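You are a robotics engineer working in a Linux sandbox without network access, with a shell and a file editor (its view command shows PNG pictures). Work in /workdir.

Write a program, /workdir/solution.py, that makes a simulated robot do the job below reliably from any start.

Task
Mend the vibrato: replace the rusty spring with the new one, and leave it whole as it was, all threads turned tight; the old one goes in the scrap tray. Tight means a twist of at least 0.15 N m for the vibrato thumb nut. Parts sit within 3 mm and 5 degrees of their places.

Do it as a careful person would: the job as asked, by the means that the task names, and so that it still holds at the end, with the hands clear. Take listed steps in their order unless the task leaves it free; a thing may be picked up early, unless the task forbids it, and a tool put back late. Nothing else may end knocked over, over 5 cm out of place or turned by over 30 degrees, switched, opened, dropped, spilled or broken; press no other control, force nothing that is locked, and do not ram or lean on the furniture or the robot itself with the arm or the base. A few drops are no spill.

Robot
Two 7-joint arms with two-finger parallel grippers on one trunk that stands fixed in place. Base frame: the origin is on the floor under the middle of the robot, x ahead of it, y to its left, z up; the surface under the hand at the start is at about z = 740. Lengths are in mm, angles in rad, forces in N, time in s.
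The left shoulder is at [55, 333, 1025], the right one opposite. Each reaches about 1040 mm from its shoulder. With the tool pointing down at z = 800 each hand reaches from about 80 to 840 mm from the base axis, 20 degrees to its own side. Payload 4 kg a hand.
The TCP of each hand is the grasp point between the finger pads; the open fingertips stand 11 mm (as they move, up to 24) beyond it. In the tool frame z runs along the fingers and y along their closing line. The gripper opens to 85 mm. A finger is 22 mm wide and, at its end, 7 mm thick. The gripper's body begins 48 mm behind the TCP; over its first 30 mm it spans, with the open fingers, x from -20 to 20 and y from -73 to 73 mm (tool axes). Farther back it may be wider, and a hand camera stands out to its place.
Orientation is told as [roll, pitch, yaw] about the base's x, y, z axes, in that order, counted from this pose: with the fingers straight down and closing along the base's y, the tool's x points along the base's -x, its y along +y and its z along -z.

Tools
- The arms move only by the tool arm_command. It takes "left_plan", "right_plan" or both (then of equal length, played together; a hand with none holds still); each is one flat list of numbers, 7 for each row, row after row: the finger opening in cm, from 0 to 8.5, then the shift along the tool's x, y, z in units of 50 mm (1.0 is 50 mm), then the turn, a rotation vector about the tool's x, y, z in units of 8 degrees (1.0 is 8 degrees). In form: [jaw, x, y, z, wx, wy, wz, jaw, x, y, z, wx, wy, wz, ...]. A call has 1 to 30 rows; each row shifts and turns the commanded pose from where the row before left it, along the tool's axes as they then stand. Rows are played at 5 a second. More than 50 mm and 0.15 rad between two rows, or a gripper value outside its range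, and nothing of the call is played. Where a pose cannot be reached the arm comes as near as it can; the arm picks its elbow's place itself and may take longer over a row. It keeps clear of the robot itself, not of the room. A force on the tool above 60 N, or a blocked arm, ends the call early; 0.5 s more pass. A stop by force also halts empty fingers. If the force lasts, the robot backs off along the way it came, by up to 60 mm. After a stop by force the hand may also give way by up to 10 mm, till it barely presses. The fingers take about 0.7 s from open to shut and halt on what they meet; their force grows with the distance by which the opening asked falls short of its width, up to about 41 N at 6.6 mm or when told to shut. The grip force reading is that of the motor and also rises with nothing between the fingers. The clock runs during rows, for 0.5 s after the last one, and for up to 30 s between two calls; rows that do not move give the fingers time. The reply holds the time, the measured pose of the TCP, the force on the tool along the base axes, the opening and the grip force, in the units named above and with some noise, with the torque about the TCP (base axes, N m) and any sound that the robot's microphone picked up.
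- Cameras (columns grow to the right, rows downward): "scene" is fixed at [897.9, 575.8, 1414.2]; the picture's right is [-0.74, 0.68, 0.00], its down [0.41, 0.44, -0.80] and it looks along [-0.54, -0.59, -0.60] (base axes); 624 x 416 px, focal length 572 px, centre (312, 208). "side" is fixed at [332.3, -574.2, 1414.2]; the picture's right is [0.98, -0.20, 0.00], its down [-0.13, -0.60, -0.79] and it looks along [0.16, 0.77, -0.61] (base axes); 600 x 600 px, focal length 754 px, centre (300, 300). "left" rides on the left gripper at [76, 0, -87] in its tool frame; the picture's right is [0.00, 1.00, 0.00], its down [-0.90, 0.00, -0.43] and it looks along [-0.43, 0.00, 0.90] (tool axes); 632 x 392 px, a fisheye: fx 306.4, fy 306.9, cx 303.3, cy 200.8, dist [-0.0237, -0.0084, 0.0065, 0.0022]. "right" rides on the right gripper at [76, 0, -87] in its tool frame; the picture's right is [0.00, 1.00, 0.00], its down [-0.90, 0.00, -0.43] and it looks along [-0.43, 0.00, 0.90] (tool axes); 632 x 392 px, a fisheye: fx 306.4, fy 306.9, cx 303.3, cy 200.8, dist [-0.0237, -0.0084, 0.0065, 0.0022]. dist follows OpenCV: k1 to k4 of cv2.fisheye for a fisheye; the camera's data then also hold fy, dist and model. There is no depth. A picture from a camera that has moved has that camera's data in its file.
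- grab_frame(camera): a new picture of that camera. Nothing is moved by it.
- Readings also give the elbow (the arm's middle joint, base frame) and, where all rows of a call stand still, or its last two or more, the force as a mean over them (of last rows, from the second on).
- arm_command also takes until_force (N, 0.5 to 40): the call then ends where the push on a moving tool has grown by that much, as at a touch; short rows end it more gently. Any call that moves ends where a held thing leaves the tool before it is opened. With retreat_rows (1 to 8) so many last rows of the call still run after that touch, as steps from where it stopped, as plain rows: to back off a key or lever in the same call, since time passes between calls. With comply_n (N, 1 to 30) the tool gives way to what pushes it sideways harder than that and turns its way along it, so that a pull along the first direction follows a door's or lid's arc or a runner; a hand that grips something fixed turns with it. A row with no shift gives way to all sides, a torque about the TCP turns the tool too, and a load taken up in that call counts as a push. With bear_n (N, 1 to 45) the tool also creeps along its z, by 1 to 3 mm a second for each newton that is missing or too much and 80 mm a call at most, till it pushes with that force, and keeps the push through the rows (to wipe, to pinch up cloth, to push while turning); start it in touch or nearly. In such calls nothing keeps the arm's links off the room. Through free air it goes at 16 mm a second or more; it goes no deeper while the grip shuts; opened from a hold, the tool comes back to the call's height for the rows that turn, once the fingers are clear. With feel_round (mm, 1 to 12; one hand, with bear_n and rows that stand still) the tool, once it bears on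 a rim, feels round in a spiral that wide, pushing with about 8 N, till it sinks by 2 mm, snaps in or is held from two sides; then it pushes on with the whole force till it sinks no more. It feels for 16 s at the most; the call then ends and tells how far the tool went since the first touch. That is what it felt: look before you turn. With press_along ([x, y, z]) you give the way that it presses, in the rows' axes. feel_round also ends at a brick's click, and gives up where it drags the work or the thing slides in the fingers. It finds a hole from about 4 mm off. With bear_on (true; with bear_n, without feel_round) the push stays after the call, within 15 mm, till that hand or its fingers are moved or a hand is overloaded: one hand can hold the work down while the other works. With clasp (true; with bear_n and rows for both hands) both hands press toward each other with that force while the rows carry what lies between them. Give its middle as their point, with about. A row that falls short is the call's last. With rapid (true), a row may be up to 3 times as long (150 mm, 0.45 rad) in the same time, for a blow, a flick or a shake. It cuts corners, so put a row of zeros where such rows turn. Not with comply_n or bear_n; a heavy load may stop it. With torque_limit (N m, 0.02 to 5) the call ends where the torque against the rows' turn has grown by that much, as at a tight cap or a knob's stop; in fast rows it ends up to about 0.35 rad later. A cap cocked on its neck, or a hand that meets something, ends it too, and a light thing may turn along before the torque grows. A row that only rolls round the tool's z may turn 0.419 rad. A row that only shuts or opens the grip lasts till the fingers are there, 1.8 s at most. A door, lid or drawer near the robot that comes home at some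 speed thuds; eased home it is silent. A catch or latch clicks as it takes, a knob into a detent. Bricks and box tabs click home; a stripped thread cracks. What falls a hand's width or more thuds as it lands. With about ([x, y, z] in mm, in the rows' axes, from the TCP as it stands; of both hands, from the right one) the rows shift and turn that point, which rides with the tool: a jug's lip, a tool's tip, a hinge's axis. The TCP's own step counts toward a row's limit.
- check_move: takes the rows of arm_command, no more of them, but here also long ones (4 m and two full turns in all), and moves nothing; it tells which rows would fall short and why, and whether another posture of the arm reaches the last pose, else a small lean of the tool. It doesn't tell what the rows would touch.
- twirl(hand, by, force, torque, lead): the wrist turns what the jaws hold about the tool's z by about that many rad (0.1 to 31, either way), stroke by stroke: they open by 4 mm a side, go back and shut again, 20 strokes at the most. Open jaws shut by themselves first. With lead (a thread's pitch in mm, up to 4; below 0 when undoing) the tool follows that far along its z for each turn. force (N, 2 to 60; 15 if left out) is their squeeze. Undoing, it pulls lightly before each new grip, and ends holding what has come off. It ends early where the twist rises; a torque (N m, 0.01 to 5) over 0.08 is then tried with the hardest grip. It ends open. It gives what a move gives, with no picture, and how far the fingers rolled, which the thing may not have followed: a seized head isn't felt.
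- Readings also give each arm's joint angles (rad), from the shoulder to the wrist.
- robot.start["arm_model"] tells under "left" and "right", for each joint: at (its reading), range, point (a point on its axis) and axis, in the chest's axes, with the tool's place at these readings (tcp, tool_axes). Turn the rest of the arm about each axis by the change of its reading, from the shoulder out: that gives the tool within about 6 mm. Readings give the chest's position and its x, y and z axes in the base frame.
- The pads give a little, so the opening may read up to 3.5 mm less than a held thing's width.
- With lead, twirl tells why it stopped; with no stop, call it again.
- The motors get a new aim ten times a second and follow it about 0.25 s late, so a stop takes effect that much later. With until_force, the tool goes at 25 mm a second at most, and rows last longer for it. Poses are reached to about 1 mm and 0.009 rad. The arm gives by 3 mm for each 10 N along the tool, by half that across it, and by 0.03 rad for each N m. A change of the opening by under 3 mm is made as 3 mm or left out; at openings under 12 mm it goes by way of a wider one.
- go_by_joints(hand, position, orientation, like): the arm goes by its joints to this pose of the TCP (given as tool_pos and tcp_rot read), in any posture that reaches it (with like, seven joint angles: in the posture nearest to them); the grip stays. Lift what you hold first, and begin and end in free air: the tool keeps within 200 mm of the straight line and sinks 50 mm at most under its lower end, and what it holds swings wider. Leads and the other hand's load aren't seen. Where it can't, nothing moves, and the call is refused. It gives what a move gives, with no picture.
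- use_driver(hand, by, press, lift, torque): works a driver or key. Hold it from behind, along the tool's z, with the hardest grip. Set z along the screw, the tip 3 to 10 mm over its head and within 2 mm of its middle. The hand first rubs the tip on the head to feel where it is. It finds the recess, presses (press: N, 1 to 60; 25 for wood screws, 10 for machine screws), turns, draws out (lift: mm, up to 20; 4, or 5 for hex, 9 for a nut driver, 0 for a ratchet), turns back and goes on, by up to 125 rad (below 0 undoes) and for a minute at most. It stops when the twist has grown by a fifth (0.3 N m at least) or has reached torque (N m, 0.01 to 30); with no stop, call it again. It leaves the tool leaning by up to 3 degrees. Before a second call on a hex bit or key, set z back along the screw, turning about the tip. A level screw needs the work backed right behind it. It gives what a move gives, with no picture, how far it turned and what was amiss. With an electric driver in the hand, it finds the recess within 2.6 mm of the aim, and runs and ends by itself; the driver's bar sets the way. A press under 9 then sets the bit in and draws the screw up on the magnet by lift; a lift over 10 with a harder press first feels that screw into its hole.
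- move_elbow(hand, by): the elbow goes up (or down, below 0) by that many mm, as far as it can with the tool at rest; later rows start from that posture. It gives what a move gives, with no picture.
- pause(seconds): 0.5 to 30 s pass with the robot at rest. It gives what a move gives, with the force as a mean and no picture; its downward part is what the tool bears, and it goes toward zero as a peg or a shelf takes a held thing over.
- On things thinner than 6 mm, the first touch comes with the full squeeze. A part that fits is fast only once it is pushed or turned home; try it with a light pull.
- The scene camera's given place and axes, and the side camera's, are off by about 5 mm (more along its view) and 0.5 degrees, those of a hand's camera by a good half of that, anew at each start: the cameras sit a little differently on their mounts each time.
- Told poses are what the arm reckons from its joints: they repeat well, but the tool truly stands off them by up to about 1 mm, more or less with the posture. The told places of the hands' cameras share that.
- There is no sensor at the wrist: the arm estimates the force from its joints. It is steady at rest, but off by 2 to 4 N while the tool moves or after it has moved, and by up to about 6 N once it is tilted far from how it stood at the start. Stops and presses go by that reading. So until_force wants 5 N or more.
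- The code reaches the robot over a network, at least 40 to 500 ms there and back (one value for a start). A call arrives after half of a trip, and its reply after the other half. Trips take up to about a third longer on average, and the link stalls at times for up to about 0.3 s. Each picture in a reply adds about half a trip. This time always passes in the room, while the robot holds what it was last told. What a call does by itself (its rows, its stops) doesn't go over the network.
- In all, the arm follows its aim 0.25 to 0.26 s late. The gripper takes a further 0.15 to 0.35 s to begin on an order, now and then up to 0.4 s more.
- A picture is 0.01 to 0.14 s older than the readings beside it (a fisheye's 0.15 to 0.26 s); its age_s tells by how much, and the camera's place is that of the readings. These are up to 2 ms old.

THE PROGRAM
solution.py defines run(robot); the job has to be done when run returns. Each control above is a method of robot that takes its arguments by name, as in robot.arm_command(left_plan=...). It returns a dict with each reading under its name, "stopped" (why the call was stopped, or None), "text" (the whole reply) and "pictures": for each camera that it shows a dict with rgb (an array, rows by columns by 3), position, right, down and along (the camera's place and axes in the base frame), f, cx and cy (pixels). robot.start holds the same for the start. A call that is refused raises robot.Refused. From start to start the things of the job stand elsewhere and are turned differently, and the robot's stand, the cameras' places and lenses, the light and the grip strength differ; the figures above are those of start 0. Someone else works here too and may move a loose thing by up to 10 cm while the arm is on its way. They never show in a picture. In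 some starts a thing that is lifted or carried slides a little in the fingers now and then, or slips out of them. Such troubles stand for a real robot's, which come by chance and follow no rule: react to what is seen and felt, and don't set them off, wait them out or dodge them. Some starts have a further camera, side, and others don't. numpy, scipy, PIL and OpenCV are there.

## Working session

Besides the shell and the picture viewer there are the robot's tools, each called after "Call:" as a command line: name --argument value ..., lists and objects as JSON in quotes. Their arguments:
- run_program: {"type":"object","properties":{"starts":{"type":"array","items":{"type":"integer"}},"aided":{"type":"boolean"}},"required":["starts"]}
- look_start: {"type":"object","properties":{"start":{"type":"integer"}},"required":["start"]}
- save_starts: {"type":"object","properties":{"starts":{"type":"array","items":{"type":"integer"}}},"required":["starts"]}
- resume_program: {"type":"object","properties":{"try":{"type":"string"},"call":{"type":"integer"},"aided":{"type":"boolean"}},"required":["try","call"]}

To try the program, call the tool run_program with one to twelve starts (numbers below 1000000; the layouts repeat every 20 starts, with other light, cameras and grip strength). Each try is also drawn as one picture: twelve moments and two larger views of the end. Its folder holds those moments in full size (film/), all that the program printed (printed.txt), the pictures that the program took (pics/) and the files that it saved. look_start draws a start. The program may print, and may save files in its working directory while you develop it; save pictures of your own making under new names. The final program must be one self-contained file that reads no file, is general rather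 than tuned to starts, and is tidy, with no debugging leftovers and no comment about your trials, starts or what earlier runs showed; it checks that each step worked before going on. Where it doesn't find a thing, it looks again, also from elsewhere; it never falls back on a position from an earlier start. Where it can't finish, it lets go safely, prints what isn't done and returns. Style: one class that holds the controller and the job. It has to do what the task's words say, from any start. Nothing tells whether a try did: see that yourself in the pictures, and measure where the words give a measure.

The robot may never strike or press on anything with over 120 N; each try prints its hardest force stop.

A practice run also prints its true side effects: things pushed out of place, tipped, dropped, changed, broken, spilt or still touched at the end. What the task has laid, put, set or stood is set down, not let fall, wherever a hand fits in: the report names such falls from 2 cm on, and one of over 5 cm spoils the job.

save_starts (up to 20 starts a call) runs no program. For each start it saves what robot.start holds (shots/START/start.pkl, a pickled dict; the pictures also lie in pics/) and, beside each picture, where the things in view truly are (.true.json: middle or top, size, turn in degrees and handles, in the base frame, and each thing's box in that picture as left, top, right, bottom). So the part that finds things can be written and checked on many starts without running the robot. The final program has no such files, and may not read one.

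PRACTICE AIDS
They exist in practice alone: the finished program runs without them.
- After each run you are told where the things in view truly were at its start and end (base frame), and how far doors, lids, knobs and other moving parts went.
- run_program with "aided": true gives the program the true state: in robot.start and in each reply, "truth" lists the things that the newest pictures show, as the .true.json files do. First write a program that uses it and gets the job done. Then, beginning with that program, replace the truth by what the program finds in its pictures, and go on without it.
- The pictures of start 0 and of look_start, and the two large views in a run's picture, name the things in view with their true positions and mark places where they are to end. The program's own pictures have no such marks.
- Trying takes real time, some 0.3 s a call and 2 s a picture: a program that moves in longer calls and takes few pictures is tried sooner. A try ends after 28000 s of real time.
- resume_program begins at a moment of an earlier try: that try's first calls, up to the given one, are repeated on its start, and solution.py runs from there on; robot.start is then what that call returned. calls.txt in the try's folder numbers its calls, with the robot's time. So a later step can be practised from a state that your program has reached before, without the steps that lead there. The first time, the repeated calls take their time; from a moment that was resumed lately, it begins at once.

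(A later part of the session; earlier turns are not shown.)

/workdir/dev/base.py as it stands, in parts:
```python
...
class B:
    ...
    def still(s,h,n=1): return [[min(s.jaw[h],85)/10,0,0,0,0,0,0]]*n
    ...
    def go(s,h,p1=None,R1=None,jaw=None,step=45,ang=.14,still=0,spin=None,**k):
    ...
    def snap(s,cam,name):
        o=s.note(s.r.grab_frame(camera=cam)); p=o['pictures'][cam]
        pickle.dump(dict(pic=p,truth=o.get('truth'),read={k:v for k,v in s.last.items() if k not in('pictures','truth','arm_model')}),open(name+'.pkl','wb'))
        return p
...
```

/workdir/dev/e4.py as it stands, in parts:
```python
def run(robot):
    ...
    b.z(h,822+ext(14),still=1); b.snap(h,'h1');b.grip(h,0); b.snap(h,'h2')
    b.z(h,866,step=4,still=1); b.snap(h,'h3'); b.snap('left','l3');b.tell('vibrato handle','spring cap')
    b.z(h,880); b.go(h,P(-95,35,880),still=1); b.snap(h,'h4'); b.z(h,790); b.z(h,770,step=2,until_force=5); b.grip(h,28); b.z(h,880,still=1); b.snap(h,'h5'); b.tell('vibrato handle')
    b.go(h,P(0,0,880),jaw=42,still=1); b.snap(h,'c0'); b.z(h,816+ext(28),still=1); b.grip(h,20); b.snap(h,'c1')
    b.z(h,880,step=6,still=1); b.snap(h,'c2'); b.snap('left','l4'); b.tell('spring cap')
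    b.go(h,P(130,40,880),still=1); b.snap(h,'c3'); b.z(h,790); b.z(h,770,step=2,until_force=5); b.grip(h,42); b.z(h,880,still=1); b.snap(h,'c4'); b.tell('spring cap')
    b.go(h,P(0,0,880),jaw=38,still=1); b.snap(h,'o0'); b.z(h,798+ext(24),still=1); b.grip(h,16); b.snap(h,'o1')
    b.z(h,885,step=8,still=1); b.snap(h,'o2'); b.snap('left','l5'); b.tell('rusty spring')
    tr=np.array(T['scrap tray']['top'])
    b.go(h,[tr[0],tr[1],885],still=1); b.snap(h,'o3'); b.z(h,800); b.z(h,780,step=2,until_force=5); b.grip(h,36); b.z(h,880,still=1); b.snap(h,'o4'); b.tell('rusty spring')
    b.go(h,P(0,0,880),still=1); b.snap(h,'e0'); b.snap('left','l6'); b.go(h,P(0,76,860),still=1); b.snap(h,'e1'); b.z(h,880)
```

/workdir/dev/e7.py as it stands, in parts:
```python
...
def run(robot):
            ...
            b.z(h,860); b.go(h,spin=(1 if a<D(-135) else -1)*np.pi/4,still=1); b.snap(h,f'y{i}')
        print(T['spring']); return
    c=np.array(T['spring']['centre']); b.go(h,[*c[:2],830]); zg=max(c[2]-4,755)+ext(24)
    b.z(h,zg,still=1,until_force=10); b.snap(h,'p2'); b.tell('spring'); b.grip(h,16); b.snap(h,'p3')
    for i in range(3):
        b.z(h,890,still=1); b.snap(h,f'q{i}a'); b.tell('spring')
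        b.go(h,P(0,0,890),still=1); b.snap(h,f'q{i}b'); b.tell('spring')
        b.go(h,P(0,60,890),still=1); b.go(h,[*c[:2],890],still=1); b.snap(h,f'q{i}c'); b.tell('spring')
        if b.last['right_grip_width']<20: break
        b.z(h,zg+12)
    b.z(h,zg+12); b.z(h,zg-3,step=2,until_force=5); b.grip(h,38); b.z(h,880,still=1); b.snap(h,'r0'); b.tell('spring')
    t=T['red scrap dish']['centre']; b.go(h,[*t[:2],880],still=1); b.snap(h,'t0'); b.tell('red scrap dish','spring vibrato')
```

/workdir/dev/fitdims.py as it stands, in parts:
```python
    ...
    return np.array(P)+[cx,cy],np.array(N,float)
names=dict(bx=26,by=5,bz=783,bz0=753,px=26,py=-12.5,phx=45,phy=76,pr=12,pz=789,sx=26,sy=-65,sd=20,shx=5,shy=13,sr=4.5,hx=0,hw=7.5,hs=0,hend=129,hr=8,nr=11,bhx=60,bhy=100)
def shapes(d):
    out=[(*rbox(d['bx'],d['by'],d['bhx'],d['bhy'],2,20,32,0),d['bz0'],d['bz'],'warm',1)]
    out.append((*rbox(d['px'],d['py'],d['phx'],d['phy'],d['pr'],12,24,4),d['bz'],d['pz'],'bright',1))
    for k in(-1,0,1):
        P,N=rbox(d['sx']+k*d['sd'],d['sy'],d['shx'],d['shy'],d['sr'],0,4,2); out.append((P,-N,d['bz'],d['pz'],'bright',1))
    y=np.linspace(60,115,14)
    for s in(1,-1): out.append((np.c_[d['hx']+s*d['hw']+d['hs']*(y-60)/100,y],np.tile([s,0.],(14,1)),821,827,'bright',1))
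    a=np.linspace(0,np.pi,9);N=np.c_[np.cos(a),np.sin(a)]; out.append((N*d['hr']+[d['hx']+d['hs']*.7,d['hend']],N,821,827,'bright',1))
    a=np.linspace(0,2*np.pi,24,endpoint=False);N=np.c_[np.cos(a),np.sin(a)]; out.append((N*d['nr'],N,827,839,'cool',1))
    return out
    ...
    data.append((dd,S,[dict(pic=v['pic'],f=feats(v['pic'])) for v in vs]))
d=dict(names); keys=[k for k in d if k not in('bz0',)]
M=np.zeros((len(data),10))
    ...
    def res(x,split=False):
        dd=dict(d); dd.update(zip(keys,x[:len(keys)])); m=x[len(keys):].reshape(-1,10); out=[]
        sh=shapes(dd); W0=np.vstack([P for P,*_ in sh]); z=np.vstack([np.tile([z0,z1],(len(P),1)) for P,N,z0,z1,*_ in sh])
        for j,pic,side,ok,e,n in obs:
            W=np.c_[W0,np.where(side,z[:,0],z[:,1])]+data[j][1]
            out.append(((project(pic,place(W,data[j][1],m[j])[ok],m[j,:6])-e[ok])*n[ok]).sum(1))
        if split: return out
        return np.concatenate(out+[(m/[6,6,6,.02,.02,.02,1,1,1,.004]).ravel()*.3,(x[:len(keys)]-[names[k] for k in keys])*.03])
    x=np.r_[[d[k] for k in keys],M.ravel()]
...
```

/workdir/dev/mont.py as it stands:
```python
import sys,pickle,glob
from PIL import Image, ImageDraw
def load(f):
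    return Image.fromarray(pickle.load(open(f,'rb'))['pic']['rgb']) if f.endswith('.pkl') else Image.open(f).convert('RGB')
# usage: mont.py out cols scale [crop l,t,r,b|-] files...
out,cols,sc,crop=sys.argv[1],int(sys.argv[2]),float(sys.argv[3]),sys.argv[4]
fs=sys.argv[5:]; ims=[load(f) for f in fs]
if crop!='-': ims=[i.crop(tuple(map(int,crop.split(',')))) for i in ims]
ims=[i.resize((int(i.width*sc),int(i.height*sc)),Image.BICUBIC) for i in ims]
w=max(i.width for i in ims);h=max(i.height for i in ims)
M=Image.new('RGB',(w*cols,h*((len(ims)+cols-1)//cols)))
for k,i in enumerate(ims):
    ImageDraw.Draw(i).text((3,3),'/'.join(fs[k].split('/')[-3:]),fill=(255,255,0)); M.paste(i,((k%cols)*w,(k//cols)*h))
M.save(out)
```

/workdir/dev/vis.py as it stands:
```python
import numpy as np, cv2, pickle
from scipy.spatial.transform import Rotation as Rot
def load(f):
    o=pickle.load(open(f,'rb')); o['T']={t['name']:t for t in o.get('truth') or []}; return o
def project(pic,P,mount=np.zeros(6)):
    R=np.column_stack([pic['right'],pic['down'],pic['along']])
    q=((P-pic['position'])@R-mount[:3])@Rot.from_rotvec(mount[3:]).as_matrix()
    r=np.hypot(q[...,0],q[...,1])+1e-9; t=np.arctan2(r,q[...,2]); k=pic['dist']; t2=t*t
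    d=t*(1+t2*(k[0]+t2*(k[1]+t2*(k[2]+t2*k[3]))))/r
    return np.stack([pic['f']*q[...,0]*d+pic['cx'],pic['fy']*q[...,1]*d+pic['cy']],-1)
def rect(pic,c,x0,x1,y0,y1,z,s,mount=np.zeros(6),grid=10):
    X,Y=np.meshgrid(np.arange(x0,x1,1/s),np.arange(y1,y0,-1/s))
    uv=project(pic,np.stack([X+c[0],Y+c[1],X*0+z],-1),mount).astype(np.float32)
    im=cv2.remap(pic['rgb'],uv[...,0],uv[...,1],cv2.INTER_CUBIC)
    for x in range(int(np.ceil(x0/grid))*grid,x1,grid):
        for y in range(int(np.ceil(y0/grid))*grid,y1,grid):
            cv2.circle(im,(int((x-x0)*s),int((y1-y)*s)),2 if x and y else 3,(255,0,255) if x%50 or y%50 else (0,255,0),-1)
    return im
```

```bash
cd /workdir; python - <<'E'
s=open('dev/fitdims.py').read()
s=s.replace("bhx=60,bhy=100)","bhx=60,bhy=100,hz0=821,hz=827,nz=839,nz0=835,sz0=783,sz=789,pz0=783)")
s=s.replace("821,827","d['hz0'],d['hz']").replace("827,839","d['nz0'],d['nz']").replace("-N,d['bz'],d['pz']","-N,d['sz0'],d['sz']").replace("12,24,4),d['bz'],d['pz']","12,24,4),d['pz0'],d['pz']")
s=s.replace("if k not in('bz0',)","if k not in sys.argv[1:]").replace("[1,1,1,.004]","[1,1,1,.004]").replace("1,1,1,.004]","3,3,1,.01]")
open('dev/fitdims.py','w').write(s)
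E
python dev/fitdims.py | tail -22;  python dev/fitdims.py bhx bhy | tail -22
```

```text
3 0.19923028470543275 {'bx': 26.27, 'by': 4.82, 'bz': 777.74, 'bz0': 751.47, 'px': 26.28, 'py': -13.04, 'phx': 44.17, 'phy': 75.19, 'pr': 12.86, 'pz': 785.25, 'sx': 26.26, 'sy': -65.14, 'sd': 20.02, 'shx': 4.81, 'shy': 12.9, 'sr': 4.68, 'hx': 0.15, 'hw': 7.81, 'hs': -0.3, 'hend': 128.02, 'hr': 8.97, 'nr': 10.97, 'bhx': 59.9, 'bhy': 99.82, 'hz0': 823.13, 'hz': 823.04, 'nz': 833.07, 'nz0': 831.76, 'sz0': 784.69, 'sz': 785.21, 'pz0': 784.92}
[[ -0.52  -3.43   1.14  -0.06   0.17  -0.16   0.87   0.53   0.2    0.22]
 [  0.19  -5.36   8.53   0.19   0.02   0.49  -1.58  -0.22   0.18  -0.51]
 [  0.6   -2.61   7.91   0.14   0.13  -0.61   0.11   1.95  -0.26   0.15]
 [ -1.18  -1.08   9.09  -0.14  -0.13  -0.25  -0.79  -1.1   -1.11   0.07]
 [ -0.62  -2.55  -0.14  -0.34   0.04   0.03   0.02   1.27   0.38   0.12]
 [ -0.97 -25.28  50.22  -0.06   0.36   0.14   0.72  -0.15 -53.97   0.03]
 [ -1.14   0.35   2.1   -0.29  -0.09   0.06  -0.22  -0.79   0.19  -0.05]
 [ -3.25  -0.51  -2.4    0.25   0.21  -0.04  -1.24   0.98  -0.25  -0.  ]
 [  0.38   0.84   9.18   0.16   0.    -0.04   0.43  -1.2    0.72  -0.02]
 [  0.64  -3.19   0.06   0.14   0.27  -0.26  -0.52   0.73   0.79   0.08]
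 [  1.    -2.13   0.99   0.05  -0.01   0.28  -1.42   1.43  -0.25  -0.  ]
 [ -1.41  -3.2    5.41  -0.2    0.33   0.23  -1.48  -0.8   -5.87  -0.04]]
0 5702 0.01 0.16
1 4558 0.0 0.24
2 928 0.02 0.18
3 928 0.0 0.17
4 928 -0.02 0.17
5 729 -0.0 0.25
6 737 0.0 0.22
7 383 0.02 0.2
8 998 -0.03 0.37
3 0.19822481027645875 {'bx': 26.29, 'by': 4.82, 'bz': 777.45, 'bz0': 751.7, 'px': 26.29, 'py': -13.06, 'phx': 44.23, 'phy': 75.28, 'pr': 12.91, 'pz': 785.05, 'sx': 26.28, 'sy': -65.19, 'sd': 20.04, 'shx': 4.81, 'shy': 12.91, 'sr': 4.69, 'hx': 0.15, 'hw': 7.81, 'hs': -0.3, 'hend': 128.1, 'hr': 8.98, 'nr': 10.98, 'bhx': 60.0, 'bhy': 100.0, 'hz0': 823.08, 'hz': 822.96, 'nz': 833.0, 'nz0': 831.73, 'sz0': 784.58, 'sz': 785.11, 'pz0': 785.02}
[[ -0.48  -3.36   1.05  -0.04   0.16  -0.15   0.86   0.54   0.22   0.21]
 [  0.19  -5.32   8.45   0.22   0.02   0.48  -1.6   -0.22   0.18  -0.5 ]
 [  0.64  -2.53   7.82   0.16   0.12  -0.61   0.1    1.95  -0.24   0.15]
 [ -1.16  -1.04   9.04  -0.11  -0.14  -0.25  -0.8   -1.09  -1.14   0.07]
 [ -0.58  -2.52  -0.18  -0.31   0.03   0.02   0.01   1.28   0.33   0.12]
 [ -0.96 -25.13  50.    -0.03   0.35   0.15   0.71  -0.15 -53.81   0.02]
 [ -1.08   0.49   1.95  -0.26  -0.1    0.05  -0.23  -0.78   0.27  -0.05]
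 [ -3.2   -0.46  -2.42   0.28   0.2   -0.04  -1.25   0.99  -0.31  -0.01]
 [  0.42   0.9    9.12   0.19  -0.01  -0.03   0.41  -1.19   0.71  -0.02]
 [  0.64  -3.16   0.07   0.17   0.27  -0.25  -0.53   0.73   0.68   0.08]
 [  1.02  -2.08   0.93   0.08  -0.01   0.29  -1.44   1.43  -0.29  -0.01]
 [ -1.35  -4.72   8.64  -0.17   0.32   0.23  -1.49  -0.78  -9.55  -0.05]]
0 5702 0.01 0.16
1 4559 0.0 0.24
2 928 0.02 0.19
3 928 0.0 0.17
4 928 -0.02 0.17
5 729 -0.01 0.25
6 736 0.01 0.22
7 384 0.02 0.2
8 998 -0.03 0.37
```

```bash
cd /workdir; cat > /tmp/q.py <<'E'
import sys; sys.path.insert(0,'dev')
from vis import *
R0=np.diag([-1.,1,-1])
def side(pic,p,R,plane,s=3):
    a,b=np.meshgrid(np.arange(-130,130,1/s),np.arange(-220,50,1/s))
    L=np.stack([a,0*a,b],-1) if plane=='x' else np.stack([0*a,a,b],-1)
    P=p+L@R.T
    if 'dist' in pic: uv=project(pic,P)
    else:
        q=(P-pic['position'])@np.column_stack([pic['right'],pic['down'],pic['along']]); uv=q[...,:2]/q[...,2:]*pic['f']+[pic['cx'],pic['cy']]
    uv=uv.astype(np.float32); im=cv2.remap(pic['rgb'],uv[...,0],uv[...,1],cv2.INTER_CUBIC)
    im=(255*(im/255.)**.6).astype(np.uint8)
    for x in range(-120,130,20):
        for y in range(-220,50,20): cv2.circle(im,(int((x+130)*s),int((y+220)*s)),2,(255,0,255) if x%100 or y%100 else (0,255,0),-1)
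    return im
ims=[]
for f,h,pl in(('runs/005_start0/l0.pkl','right','y'),('runs/007_start0/t4.pkl','left','y'),):
    o=load(f); ims.append(side(o['pic'],np.array(o['read'][h+'_tool_pos']),Rot.from_euler('xyz',o['read'][h+'_tcp_rot']).as_matrix()@R0,pl))
ims=ims[1:]
for s in(1,5,8):
    st=pickle.load(open(f'shots/{s}/start.pkl','rb'))
    if len(ims)<3: ims.append(side(st['pictures']['left'],np.array(st['right_tool_pos']),R0,'x')) if s==-1 else None
st=pickle.load(open('shots/0/start.pkl','rb')); ims.append(side(st['pictures']['side'],np.array(st['right_tool_pos']),R0,'x'))
o=load('runs/005_start0/s0.pkl'); ims.append(side(o['pic'],np.array(o['read']['right_tool_pos']),Rot.from_euler('xyz',o['read']['right_tcp_rot']).as_matrix()@R0,'y'))
cv2.imwrite('/tmp/a.png',np.hstack(ims)[...,::-1])
E
python /tmp/q.py; grep -h -o "stopped in row.*" runs/00[3-7]*/printed.txt | sort | uniq -c | sort -rn | head -3; head -5 runs/009_start25/calls.txt
```

```text
      2 stopped in row 11 (right hand): the force on the tool changed by as much as was asked; the []
      1 stopped in row 9 (right hand): the force on the tool changed by as much as was asked; the commanded pose now lies on the row's line, as far along as the tool got []
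      1 stopped in row 9 (right hand): the force on the tool changed by as much as was asked; the  []
1 3.0 s arm_command
2 5.3 s arm_command
3 5.6 s grab_frame
4 9.0 s arm_command
5 9.2 s grab_frame
```

View /tmp/a.png

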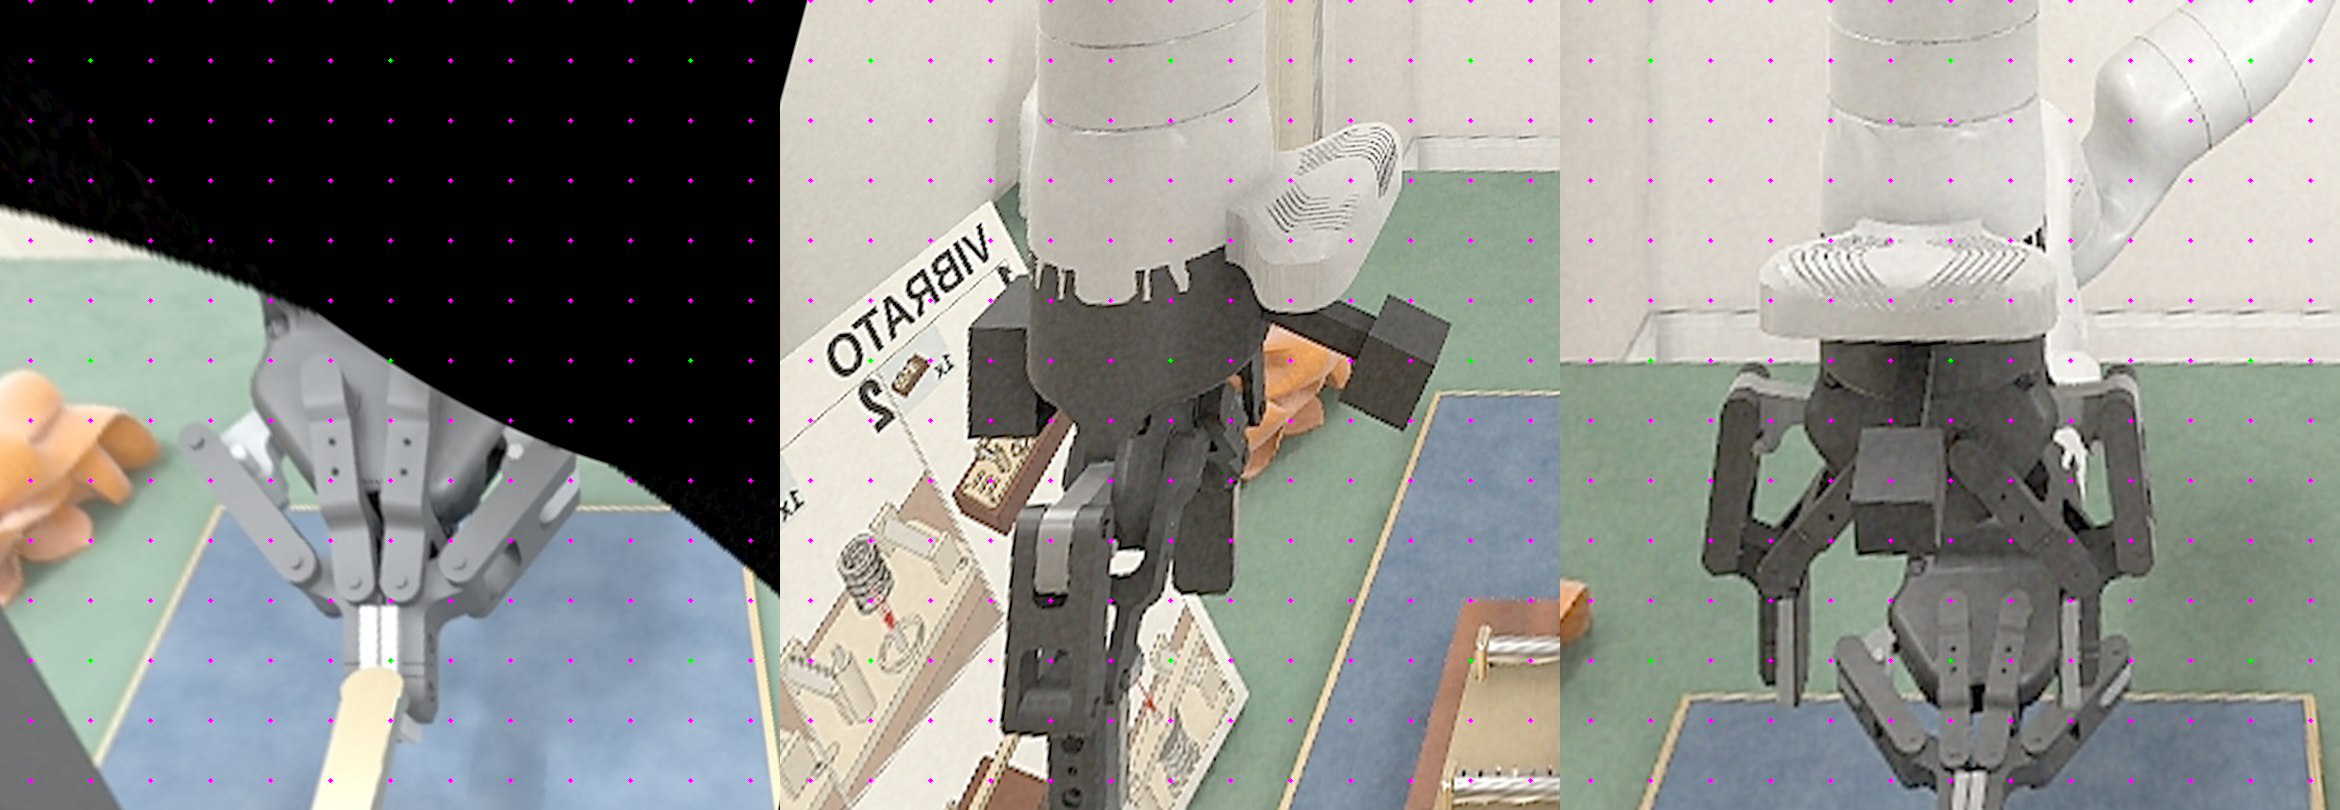

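```bash
cd /workdir; cat > /tmp/q.py <<'E'
import sys,glob; sys.path.insert(0,'dev')
from vis import *
np.set_printoptions(precision=2,suppress=True,linewidth=170)
def st(pic,P):
    uv=project(pic,np.array(P,float)).astype(np.float32); im=cv2.GaussianBlur(pic['rgb'].astype(np.float32),(0,0),.7)
    c=cv2.remap(im,uv[None,:,0],uv[None,:,1],cv2.INTER_LINEAR)[0]; r,g,b=c.T; s=r+g+b+30
    return np.c_[(r-b)/s,(g-(r+b)/2)/s,(r-g)/s,s/300]
def disc(c,r0,r1,z,n=200):
    a=np.random.rand(n)*6.28;r=np.random.uniform(r0,r1,n);return np.c_[c[0]+r*np.cos(a),c[1]+r*np.sin(a),np.full(n,z)]
C={}
for d in sorted(glob.glob('runs/009*')):
    if d.endswith('22'): continue
    for f in('v0','v1','v2','v3','p0','p1'):
        o=load(f'{d}/{f}.pkl'); p=o['pic']; T=o['T']
        if f[0]=='v':
            S=np.array(T['vibrato thumb nut']['centre'])
            for n,P in dict(mat=disc(S+[115,60,0],0,12,753),matsh=disc(S+[-50,-90,0],0,6,753),wood=disc(S+[50,88,0],0,8,783),plate=disc(S+[45,0,0],0,15,789),nut=disc(S,0,6,839),handle=disc(S+[0,70,0],0,3,827),table=disc(S+[180,0,0],0,8,740)).items():
                if f=='v3' or n not in('table','mat'): C.setdefault(n,[]).append(st(p,P))
        elif T['spring']['tilt']<10: c=T['spring']['centre']; C.setdefault('spring',[]).append(st(p,disc(c,0,9,c[2]+6)))
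    try:
        o=load(f'{d}/t0.pkl'); c=o['T']['red scrap dish']['centre']; C.setdefault('tray',[]).append(st(o['pic'],disc(c,26,33,757)))
    except Exception as e: pass
for f,n,r in(('007_start0/q0','spring cap',(6,11)),('007_start0/q1','spring cap',(6,11)),('007_start0/q6','spring cap',(6,11)),('007_start0/p0','rusty spring',(0,9)),('005_start0/o4','rusty spring',(0,9)),('005_start0/o2','rusty spring',(0,9)),('005_start0/m1','vibrato thumb nut',(0,9))):
    o=load(f'runs/{f}.pkl'); c=o['T'][n]['centre']; C.setdefault(n,[]).append(st(o['pic'],disc(c,*r,c[2]+3)))
for n,v in C.items():
    a=np.vstack(v); print('%-18s'%n,'warm',np.percentile(a[:,0],[2,25,50,75,98]),'green',np.percentile(a[:,1],[2,50,98]),'red',np.percentile(a[:,2],[2,50,98]),'lum',np.percentile(a[:,3],[2,50,98]))
E
python /tmp/q.py; python dev/mont.py /tmp/a.png 6 1.5 190,60,410,310 runs/009_start{21,24,25,27,32,34,38,39,31}/p1.pkl runs/009_start23/{p0,p1,y0,y1,y2}.pkl runs/005_start0/{o2,o3,o4,m1}.pkl
```

```text
matsh              warm [-0.13 -0.11 -0.1  -0.09  0.19] green [-0.04 -0.01  0.  ] red [-0.06 -0.04  0.14] lum [0.96 1.17 1.45]
wood               warm [0.1  0.14 0.17 0.2  0.23] green [-0.05 -0.04 -0.02] red [0.07 0.12 0.16] lum [0.91 1.3  1.62]
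plate              warm [-0.02  0.    0.02  0.11  0.15] green [-0.    0.    0.03] red [-0.01  0.    0.06] lum [1.64 2.54 2.65]
nut                warm [-0.04 -0.02 -0.    0.    0.02] green [-0.01 -0.    0.01] red [-0.02 -0.    0.01] lum [1.43 1.9  2.65]
handle             warm [-0.01  0.01  0.1   0.12  0.14] green [-0.    0.01  0.03] red [-0.01  0.03  0.06] lum [1.42 2.27 2.65]
mat                warm [-0.14 -0.11 -0.1  -0.09 -0.07] green [-0.02 -0.01  0.01] red [-0.06 -0.04 -0.03] lum [0.98 1.19 1.45]
table              warm [-0.03 -0.    0.01  0.02  0.03] green [0.04 0.05 0.06] red [-0.07 -0.05 -0.03] lum [1.15 1.49 1.74]
spring             warm [-0.1  -0.    0.02  0.04  0.08] green [-0.01 -0.    0.05] red [-0.05  0.01  0.04] lum [0.28 0.82 2.3 ]
tray               warm [0.28 0.3  0.32 0.34 0.37] green [-0.15 -0.13 -0.11] red [0.25 0.29 0.34] lum [1.1  1.36 1.69]
spring cap         warm [-0.01 -0.    0.    0.01  0.03] green [-0.    0.    0.01] red [-0.01 -0.    0.01] lum [0.56 0.63 0.87]
rusty spring       warm [0.12 0.2  0.24 0.26 0.32] green [-0.1  -0.05 -0.02] red [0.1  0.17 0.24] lum [0.19 0.53 1.57]
vibrato thumb nut  warm [-0.01 -0.   -0.    0.    0.  ] green [-0.  0.  0.] red [-0.01 -0.    0.  ] lum [2.57 2.65 2.65]
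```

View /tmp/a.png

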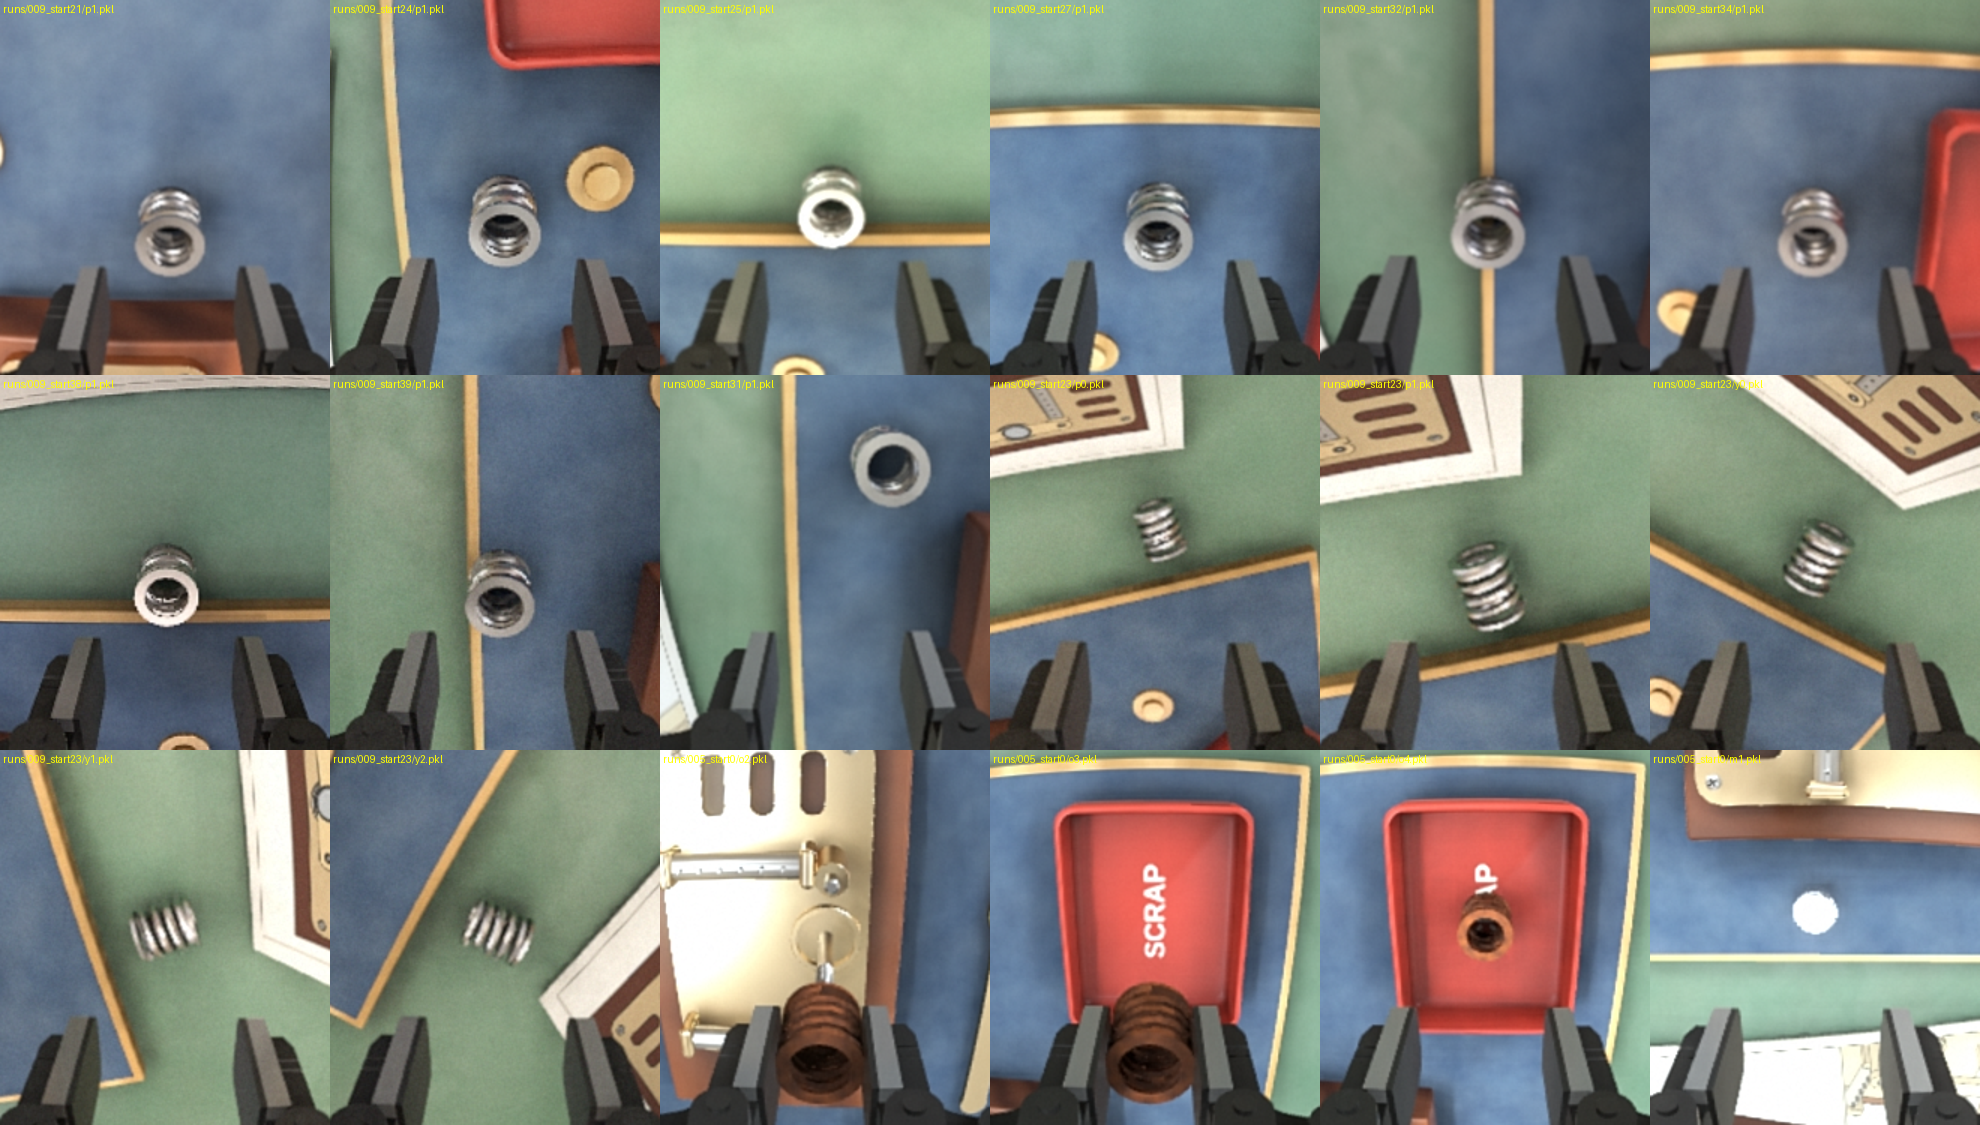

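```bash
cd /workdir; cat > dev/sol.py <<'E'
"""Mend the vibrato: swap its rusty spring for the new one and tighten it again.

The right hand does the work and its camera does the seeing. The left hand is
a rest under the tail of the handle, which tips over once the nut is loose.

A pose is [x, y, z, yaw, pitch, roll] in the base frame (mm, rad). A hand's own
z points from the fingers to the wrist, its camera sits on its -x side. The
vibrato's own frame lies on the mat under the stud, with x toward the tail.
"""
from itertools import product
from types import SimpleNamespace

import cv2
import numpy as np
from scipy.spatial.transform import Rotation

X, Y, Z, YAW, PITCH, ROLL = range(6)
QUARTER = np.pi / 2


# ---------------------------------------------------------------- geometry

def wrap(angle, period=2 * np.pi):
    return (angle + period / 2) % period - period / 2


def ramp(value, zero, one):
    return np.clip((value - zero) / (one - zero), 0, 1)


def make_pose(position, yaw=0.0, pitch=0.0):
    return np.array([*position, yaw, pitch, 0.0], float)


def axes(pose):
    (cy, cp, cr), (sy, sp, sr) = np.cos(pose[3:]), np.sin(pose[3:])
    return np.array([[cy * cp, cy * sp * sr - sy * cr, cy * sp * cr + sy * sr],
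                     [sy * cp, sy * sp * sr + cy * cr, sy * sp * cr - cy * sr],
                     [-sp, cp * sr, cp * cr]])


def to_base(pose, points):
    return np.asarray(points, float) @ axes(pose).T + pose[:3]


def to_own(pose, points):
    return (np.asarray(points, float) - pose[:3]) @ axes(pose)


def shifted(pose, x=0.0, y=0.0, z=0.0, yaw=0.0, pitch=0.0, roll=0.0):
    """The pose moved along its own axes and turned further."""
    return np.r_[to_base(pose, (x, y, z)), pose[3:] + (yaw, pitch, roll)]


def raised(pose, by):
    return pose + (0, 0, by, 0, 0, 0)


def apart(a, b):
    return float(np.hypot(a[X] - b[X], a[Y] - b[Y]))


def slab(x, y, half_x, half_y, corner, heights):
    """Points round a rectangle with rounded corners, at each of the heights."""
    turn = (np.arange(32) + 0.5) * np.pi / 16
    ring = np.c_[np.cos(turn), np.sin(turn)]
    ring = np.sign(ring) * (half_x - corner, half_y - corner) + ring * corner + (x, y)
    return np.vstack([np.c_[ring, np.full(32, z)] for z in heights])


def cylinder(radius, height, x=0.0):
    return slab(x, 0, radius, radius, radius, (-height / 2, height / 2))


def outline(points, pose, eye):
    """Evenly spread points on a convex body's outline as seen from the eye, and points just ahead of them."""
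    world = to_base(pose, points)
    flat = (world[:, :2] - eye[:2]) / np.maximum(eye[Z] - world[:, 2:], 1.0)
    hull = cv2.convexHull((1000 * flat).astype(np.float32), returnPoints=False)[:, 0]
    ring = points[np.r_[hull, hull[0]]]
    run = np.r_[0, np.cumsum(np.linalg.norm(np.diff(ring, axis=0), axis=1))]
    at = np.linspace(0, run[-1], max(32, int(run[-1] / 5)), endpoint=False)
    return [np.column_stack([np.interp(at + lead, run, c, period=run[-1]) for c in ring.T]) for lead in (0, -0.7, 0.7)]


def edge_offsets(image, pixels, normals, reach):
    """Where the image falls most steeply along each normal; whether it does at all; whether the place is in sight."""
    steps = np.arange(-reach - 1.5, reach + 1.6, 0.5)
    grid = (pixels[:, None] + normals[:, None] * steps[:, None]).astype(np.float32)
    profile = cv2.remap(image, grid[..., 0], grid[..., 1], cv2.INTER_LINEAR, borderValue=np.nan)
    slope = np.nan_to_num(profile[:, :-4] - profile[:, 4:], nan=-1.0)
    best = (slope * (1 - 0.5 * (steps[2:-2] / (reach + 1)) ** 2))[:, 1:-1].argmax(axis=1) + 1
    before, peak, after = (slope[np.arange(len(best)), best + i] for i in (-1, 0, 1))
    between = np.clip(0.25 * (before - after) / np.minimum(before - 2 * peak + after, -1e-6), -0.5, 0.5)
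    in_sight = np.isfinite(profile[:, np.abs(steps) <= 3]).all(axis=1)
    return steps[best + 2] + between, in_sight & (peak > 12), in_sight


def finger_reach(jaw):
    """How far the fingertips stand beyond the TCP at this opening."""
    return 57.15 * np.sqrt(1 - (0.656 - (85 - jaw) / 114.3) ** 2) - 33.1


def finger_points(jaw, side):
    tip, face = -finger_reach(jaw), jaw / 2
    profile = [(11, face, tip), (11, face + 7, tip), (11, face, tip + 16), (11, face + 13, tip + 16),
               (11, face, tip + 34), (11, face + 14, tip + 34), (14, face + 32, tip + 42),
               (20, min(face + 38, 73), tip + 56), (20, 70, 66), (20, 8, 45)]
    return np.array([(k * half, side * y, z) for half, y, z in profile for k in (-1, 0, 1)])


def hand_points(jaw):
    """Points on the fingers, the camera and the wrist."""
    body = [(-63, 15, 89), (-89, 15, 77), (-100, 15, 102), (66, 20, 77), (38, 30, 62), (-38, 30, 62), (-78, 48, 147)]
    body += [(x, 35, z) for x in (-45, 45) for z in (120, 200, 280, 350)]
    body = [(x, k * y, z) for x, y, z in body for k in (-1, 0, 1)]
    return np.vstack([finger_points(jaw, -1), finger_points(jaw, 1), body])


# ------------------------------------------------- the things, by their size

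TABLE_Z = 740.0
BOARD_HEIGHT = 13.0
STUD_TOP = 81.0
PITCH_OF_THREAD = 1.0
TRAY_FLOOR, TRAY_RIM = 4.0, 26.0

# Convex pieces, each with the picture feature that is high inside it.
VIBRATO = [(slab(5, -26, 99.9, 59.9, 1, (4, 28.6)), "warm"),
           (slab(-12.9, -26, 75.2, 44.2, 13, (36,)), "bright"),
           *[(slab(-65, y, 12.9, 4.8, 4.7, (36,)), "dark") for y in (-46, -26, -6)]]
NUT_IN_PLACE = [(slab(0, 0, 11, 11, 11, (83, 84)), "cool")]
# Boxes: x, y, half length, half width, top. Parts can lie on the first two.
VIBRATO_BOXES = [(5, -26, 100, 60, 30), (-13, -26, 75, 44, 36), (-33, -34, 10, 32, 55), (50, -28, 10, 38, 55),
                 (-33, 0, 8, 8, 76), (0, 0, 4, 4, STUD_TOP)]
REST_BOXES = [(165, 0, 40, 36, 100), (330, 0, 150, 75, 260)]
TRAY_WALLS = [(k * 52, 0, 3, 43, TRAY_RIM) for k in (-1, 1)] + [(0, k * 40, 55, 3, TRAY_RIM) for k in (-1, 1)]

NUT, HANDLE, CAP, OLD, NEW, TRAY = "thumb nut", "handle", "spring cap", "rusty spring", "new spring", "scrap tray"
# width: between the fingers; level: of its underside when on the stud; grip: where it is held, along its own x.
THINGS = {
    NUT: SimpleNamespace(pieces=[cylinder(11, 11)], colour="grey", width=21.5, height=12, level=74, grip=0),
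    CAP: SimpleNamespace(pieces=[cylinder(14, 6)], colour="grey", width=28, height=6, level=62, grip=0),
    OLD: SimpleNamespace(pieces=[cylinder(12, 26)], colour="rust", width=24, height=26, level=36, grip=0),
    NEW: SimpleNamespace(pieces=[cylinder(12, 26)], colour="grey", width=24, height=26, level=36, grip=0),
    HANDLE: SimpleNamespace(pieces=[cylinder(8, 6, -33), cylinder(12, 6), cylinder(9, 6, 128),
                                    slab(68, 0, 56, 7.5, 0.5, (-3, 3))],
                            colour="brass", width=15, height=6, level=68, grip=35),
    TRAY: SimpleNamespace(pieces=[slab(0, 0, 55, 42.5, 7, (-13, 13))], colour="red", height=26, grip=0),
}

# ------------------------------------------------------------------ the robot

TOOL_AXES = np.diag([-1.0, 1.0, -1.0])
WRIST = (0, 0, 310)
REACH = 722.0
LEFT_STANDBY = (400, 430, 1100)
LEFT_POSTURE = [-1.2, 0.7, -1.6, 1.6, 0.6, 1.6, 1.2]
REST_PITCH = np.radians(65)
MAX_TILT = np.radians(45)
STROKE = 3 * QUARTER
TOUCH = 6.0
TWIST = 0.25

CELL = 2.0
GRID = np.stack(np.meshgrid(np.arange(100, 900, CELL), np.arange(-600, 600, CELL)), axis=-1)


class VibratoMender:
    """InterruptedError means that a step has to be taken again, RuntimeError that the job cannot go on."""

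    def __init__(self, robot):
        self.robot = robot
        self.reading = dict(robot.start)
        self.aim = {hand: self.measured(hand) for hand in ("left", "right")}
        self.jaw = {hand: min(self.reading[hand + "_grip_width"], 85.0) for hand in self.aim}
        self.shoulder = np.add(self.reading["chest position"], robot.start["arm_model"]["right"]["point"][1])
        self.mount = np.zeros(6)        # how the right camera truly sits: shift and turn in its own axes
        self.site = None                # the vibrato's pose
        self.board = None               # the work board as a box
        self.rest = None                # the vibrato's pose that the left hand has been set for
        self.stack = [OLD, CAP, HANDLE, NUT]
        self.loose = {}                 # where things lie, or have a place kept for them
        self.held = None
        self.nut_axis = None            # which way the top of a lying nut points, if known
        self.thread_strokes = 0
        self.bare_mat = np.zeros(GRID.shape[:2], bool)
        self.low_ground = np.zeros(GRID.shape[:2], bool)
        self.wall_distance = np.full(GRID.shape[:2], 1000.0)

    # ------------------------------------------------------------- moving

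    def measured(self, hand="right"):
        return np.array([*self.reading[hand + "_tool_pos"], *self.reading[hand + "_tcp_rot"][::-1]], float)

    def wrist_angle(self, goal):
        """The right wrist's last joint as it would stand after turning straight to the goal's yaw."""
        now = self.aim["right"]
        bearing = [np.arctan2(*(to_base(pose, WRIST) - self.shoulder)[1::-1]) for pose in (now, goal)]
        return self.reading["right_joint angles"][6] + goal[YAW] - now[YAW] - (bearing[1] - bearing[0])

    def unwound(self, goal):
        """The same pose, with the whole turns in its yaw that keep the right wrist within its range."""
        angle = self.wrist_angle(goal)
        return goal + (0, 0, 0, wrap(angle) - angle, 0, 0)

    def reachable(self, goal):
        limit = 2.85 - abs(goal[PITCH])
        return (np.linalg.norm(to_base(goal, WRIST) - self.shoulder) < REACH
                and abs(wrap(self.wrist_angle(goal))) < limit)

    def rows(self, start, goal, jaw, step):
        way = goal - start
        length = np.linalg.norm(way[:3])
        only_rolls = length < 3 and np.abs([*start[PITCH:], *goal[PITCH:]]).max() < 1e-6
        count = max(1, int(np.ceil(max(length / step, np.linalg.norm(way[3:]) / (0.4 if only_rolls else 0.14)))))
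        frames = [axes(start + way * i / count) @ TOOL_AXES for i in range(count + 1)]
        return [[jaw / 10, *(way[:3] @ a / count / 50), *(Rotation.from_matrix(a.T @ b).as_rotvec() / np.radians(8))]
                for a, b in zip(frames, frames[1:])]

    def move(self, goal=None, jaw=None, hand="right", step=45.0, wait=0, loaded=False, **options):
        """Go straight to a pose. Tells whether the hand got there without a stop."""
        start = self.aim[hand]
        goal = start if goal is None else np.array(goal, float)
        self.jaw[hand] = self.jaw[hand] if jaw is None else jaw
        rows = self.rows(start, goal, self.jaw[hand], step) + [[self.jaw[hand] / 10, 0, 0, 0, 0, 0, 0]] * wait
        for first in range(0, len(rows), 30):
            plan = [float(value) for row in rows[first:first + 30] for value in row]
            self.reading.update(self.robot.arm_command(**{hand + "_plan": plan}, **options))
            stopped, short = self.reading["stopped"], "out of reach" in self.reading["text"]
            if stopped or short:
                break
        here = self.measured(hand)
        here[YAW] = goal[YAW] + wrap(here[YAW] - goal[YAW])
        way, error = goal - start, here - goal
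        if stopped and not short and "row's line" in stopped and np.abs(way[3:]).max() < 0.02:
            self.aim[hand] = start + way * ((here - start)[:3] @ way[:3]) / max(way[:3] @ way[:3], 1e-9)
        elif stopped or short:
            self.aim[hand] = here
        elif loaded:
            self.aim[hand] = goal
        else:
            slack = np.array([0.6, 0.6, 0.6, 0.012, 0.012, 0.012])
            self.aim[hand] = goal + error - np.clip(error, -slack, slack)
        self.check_still_held()
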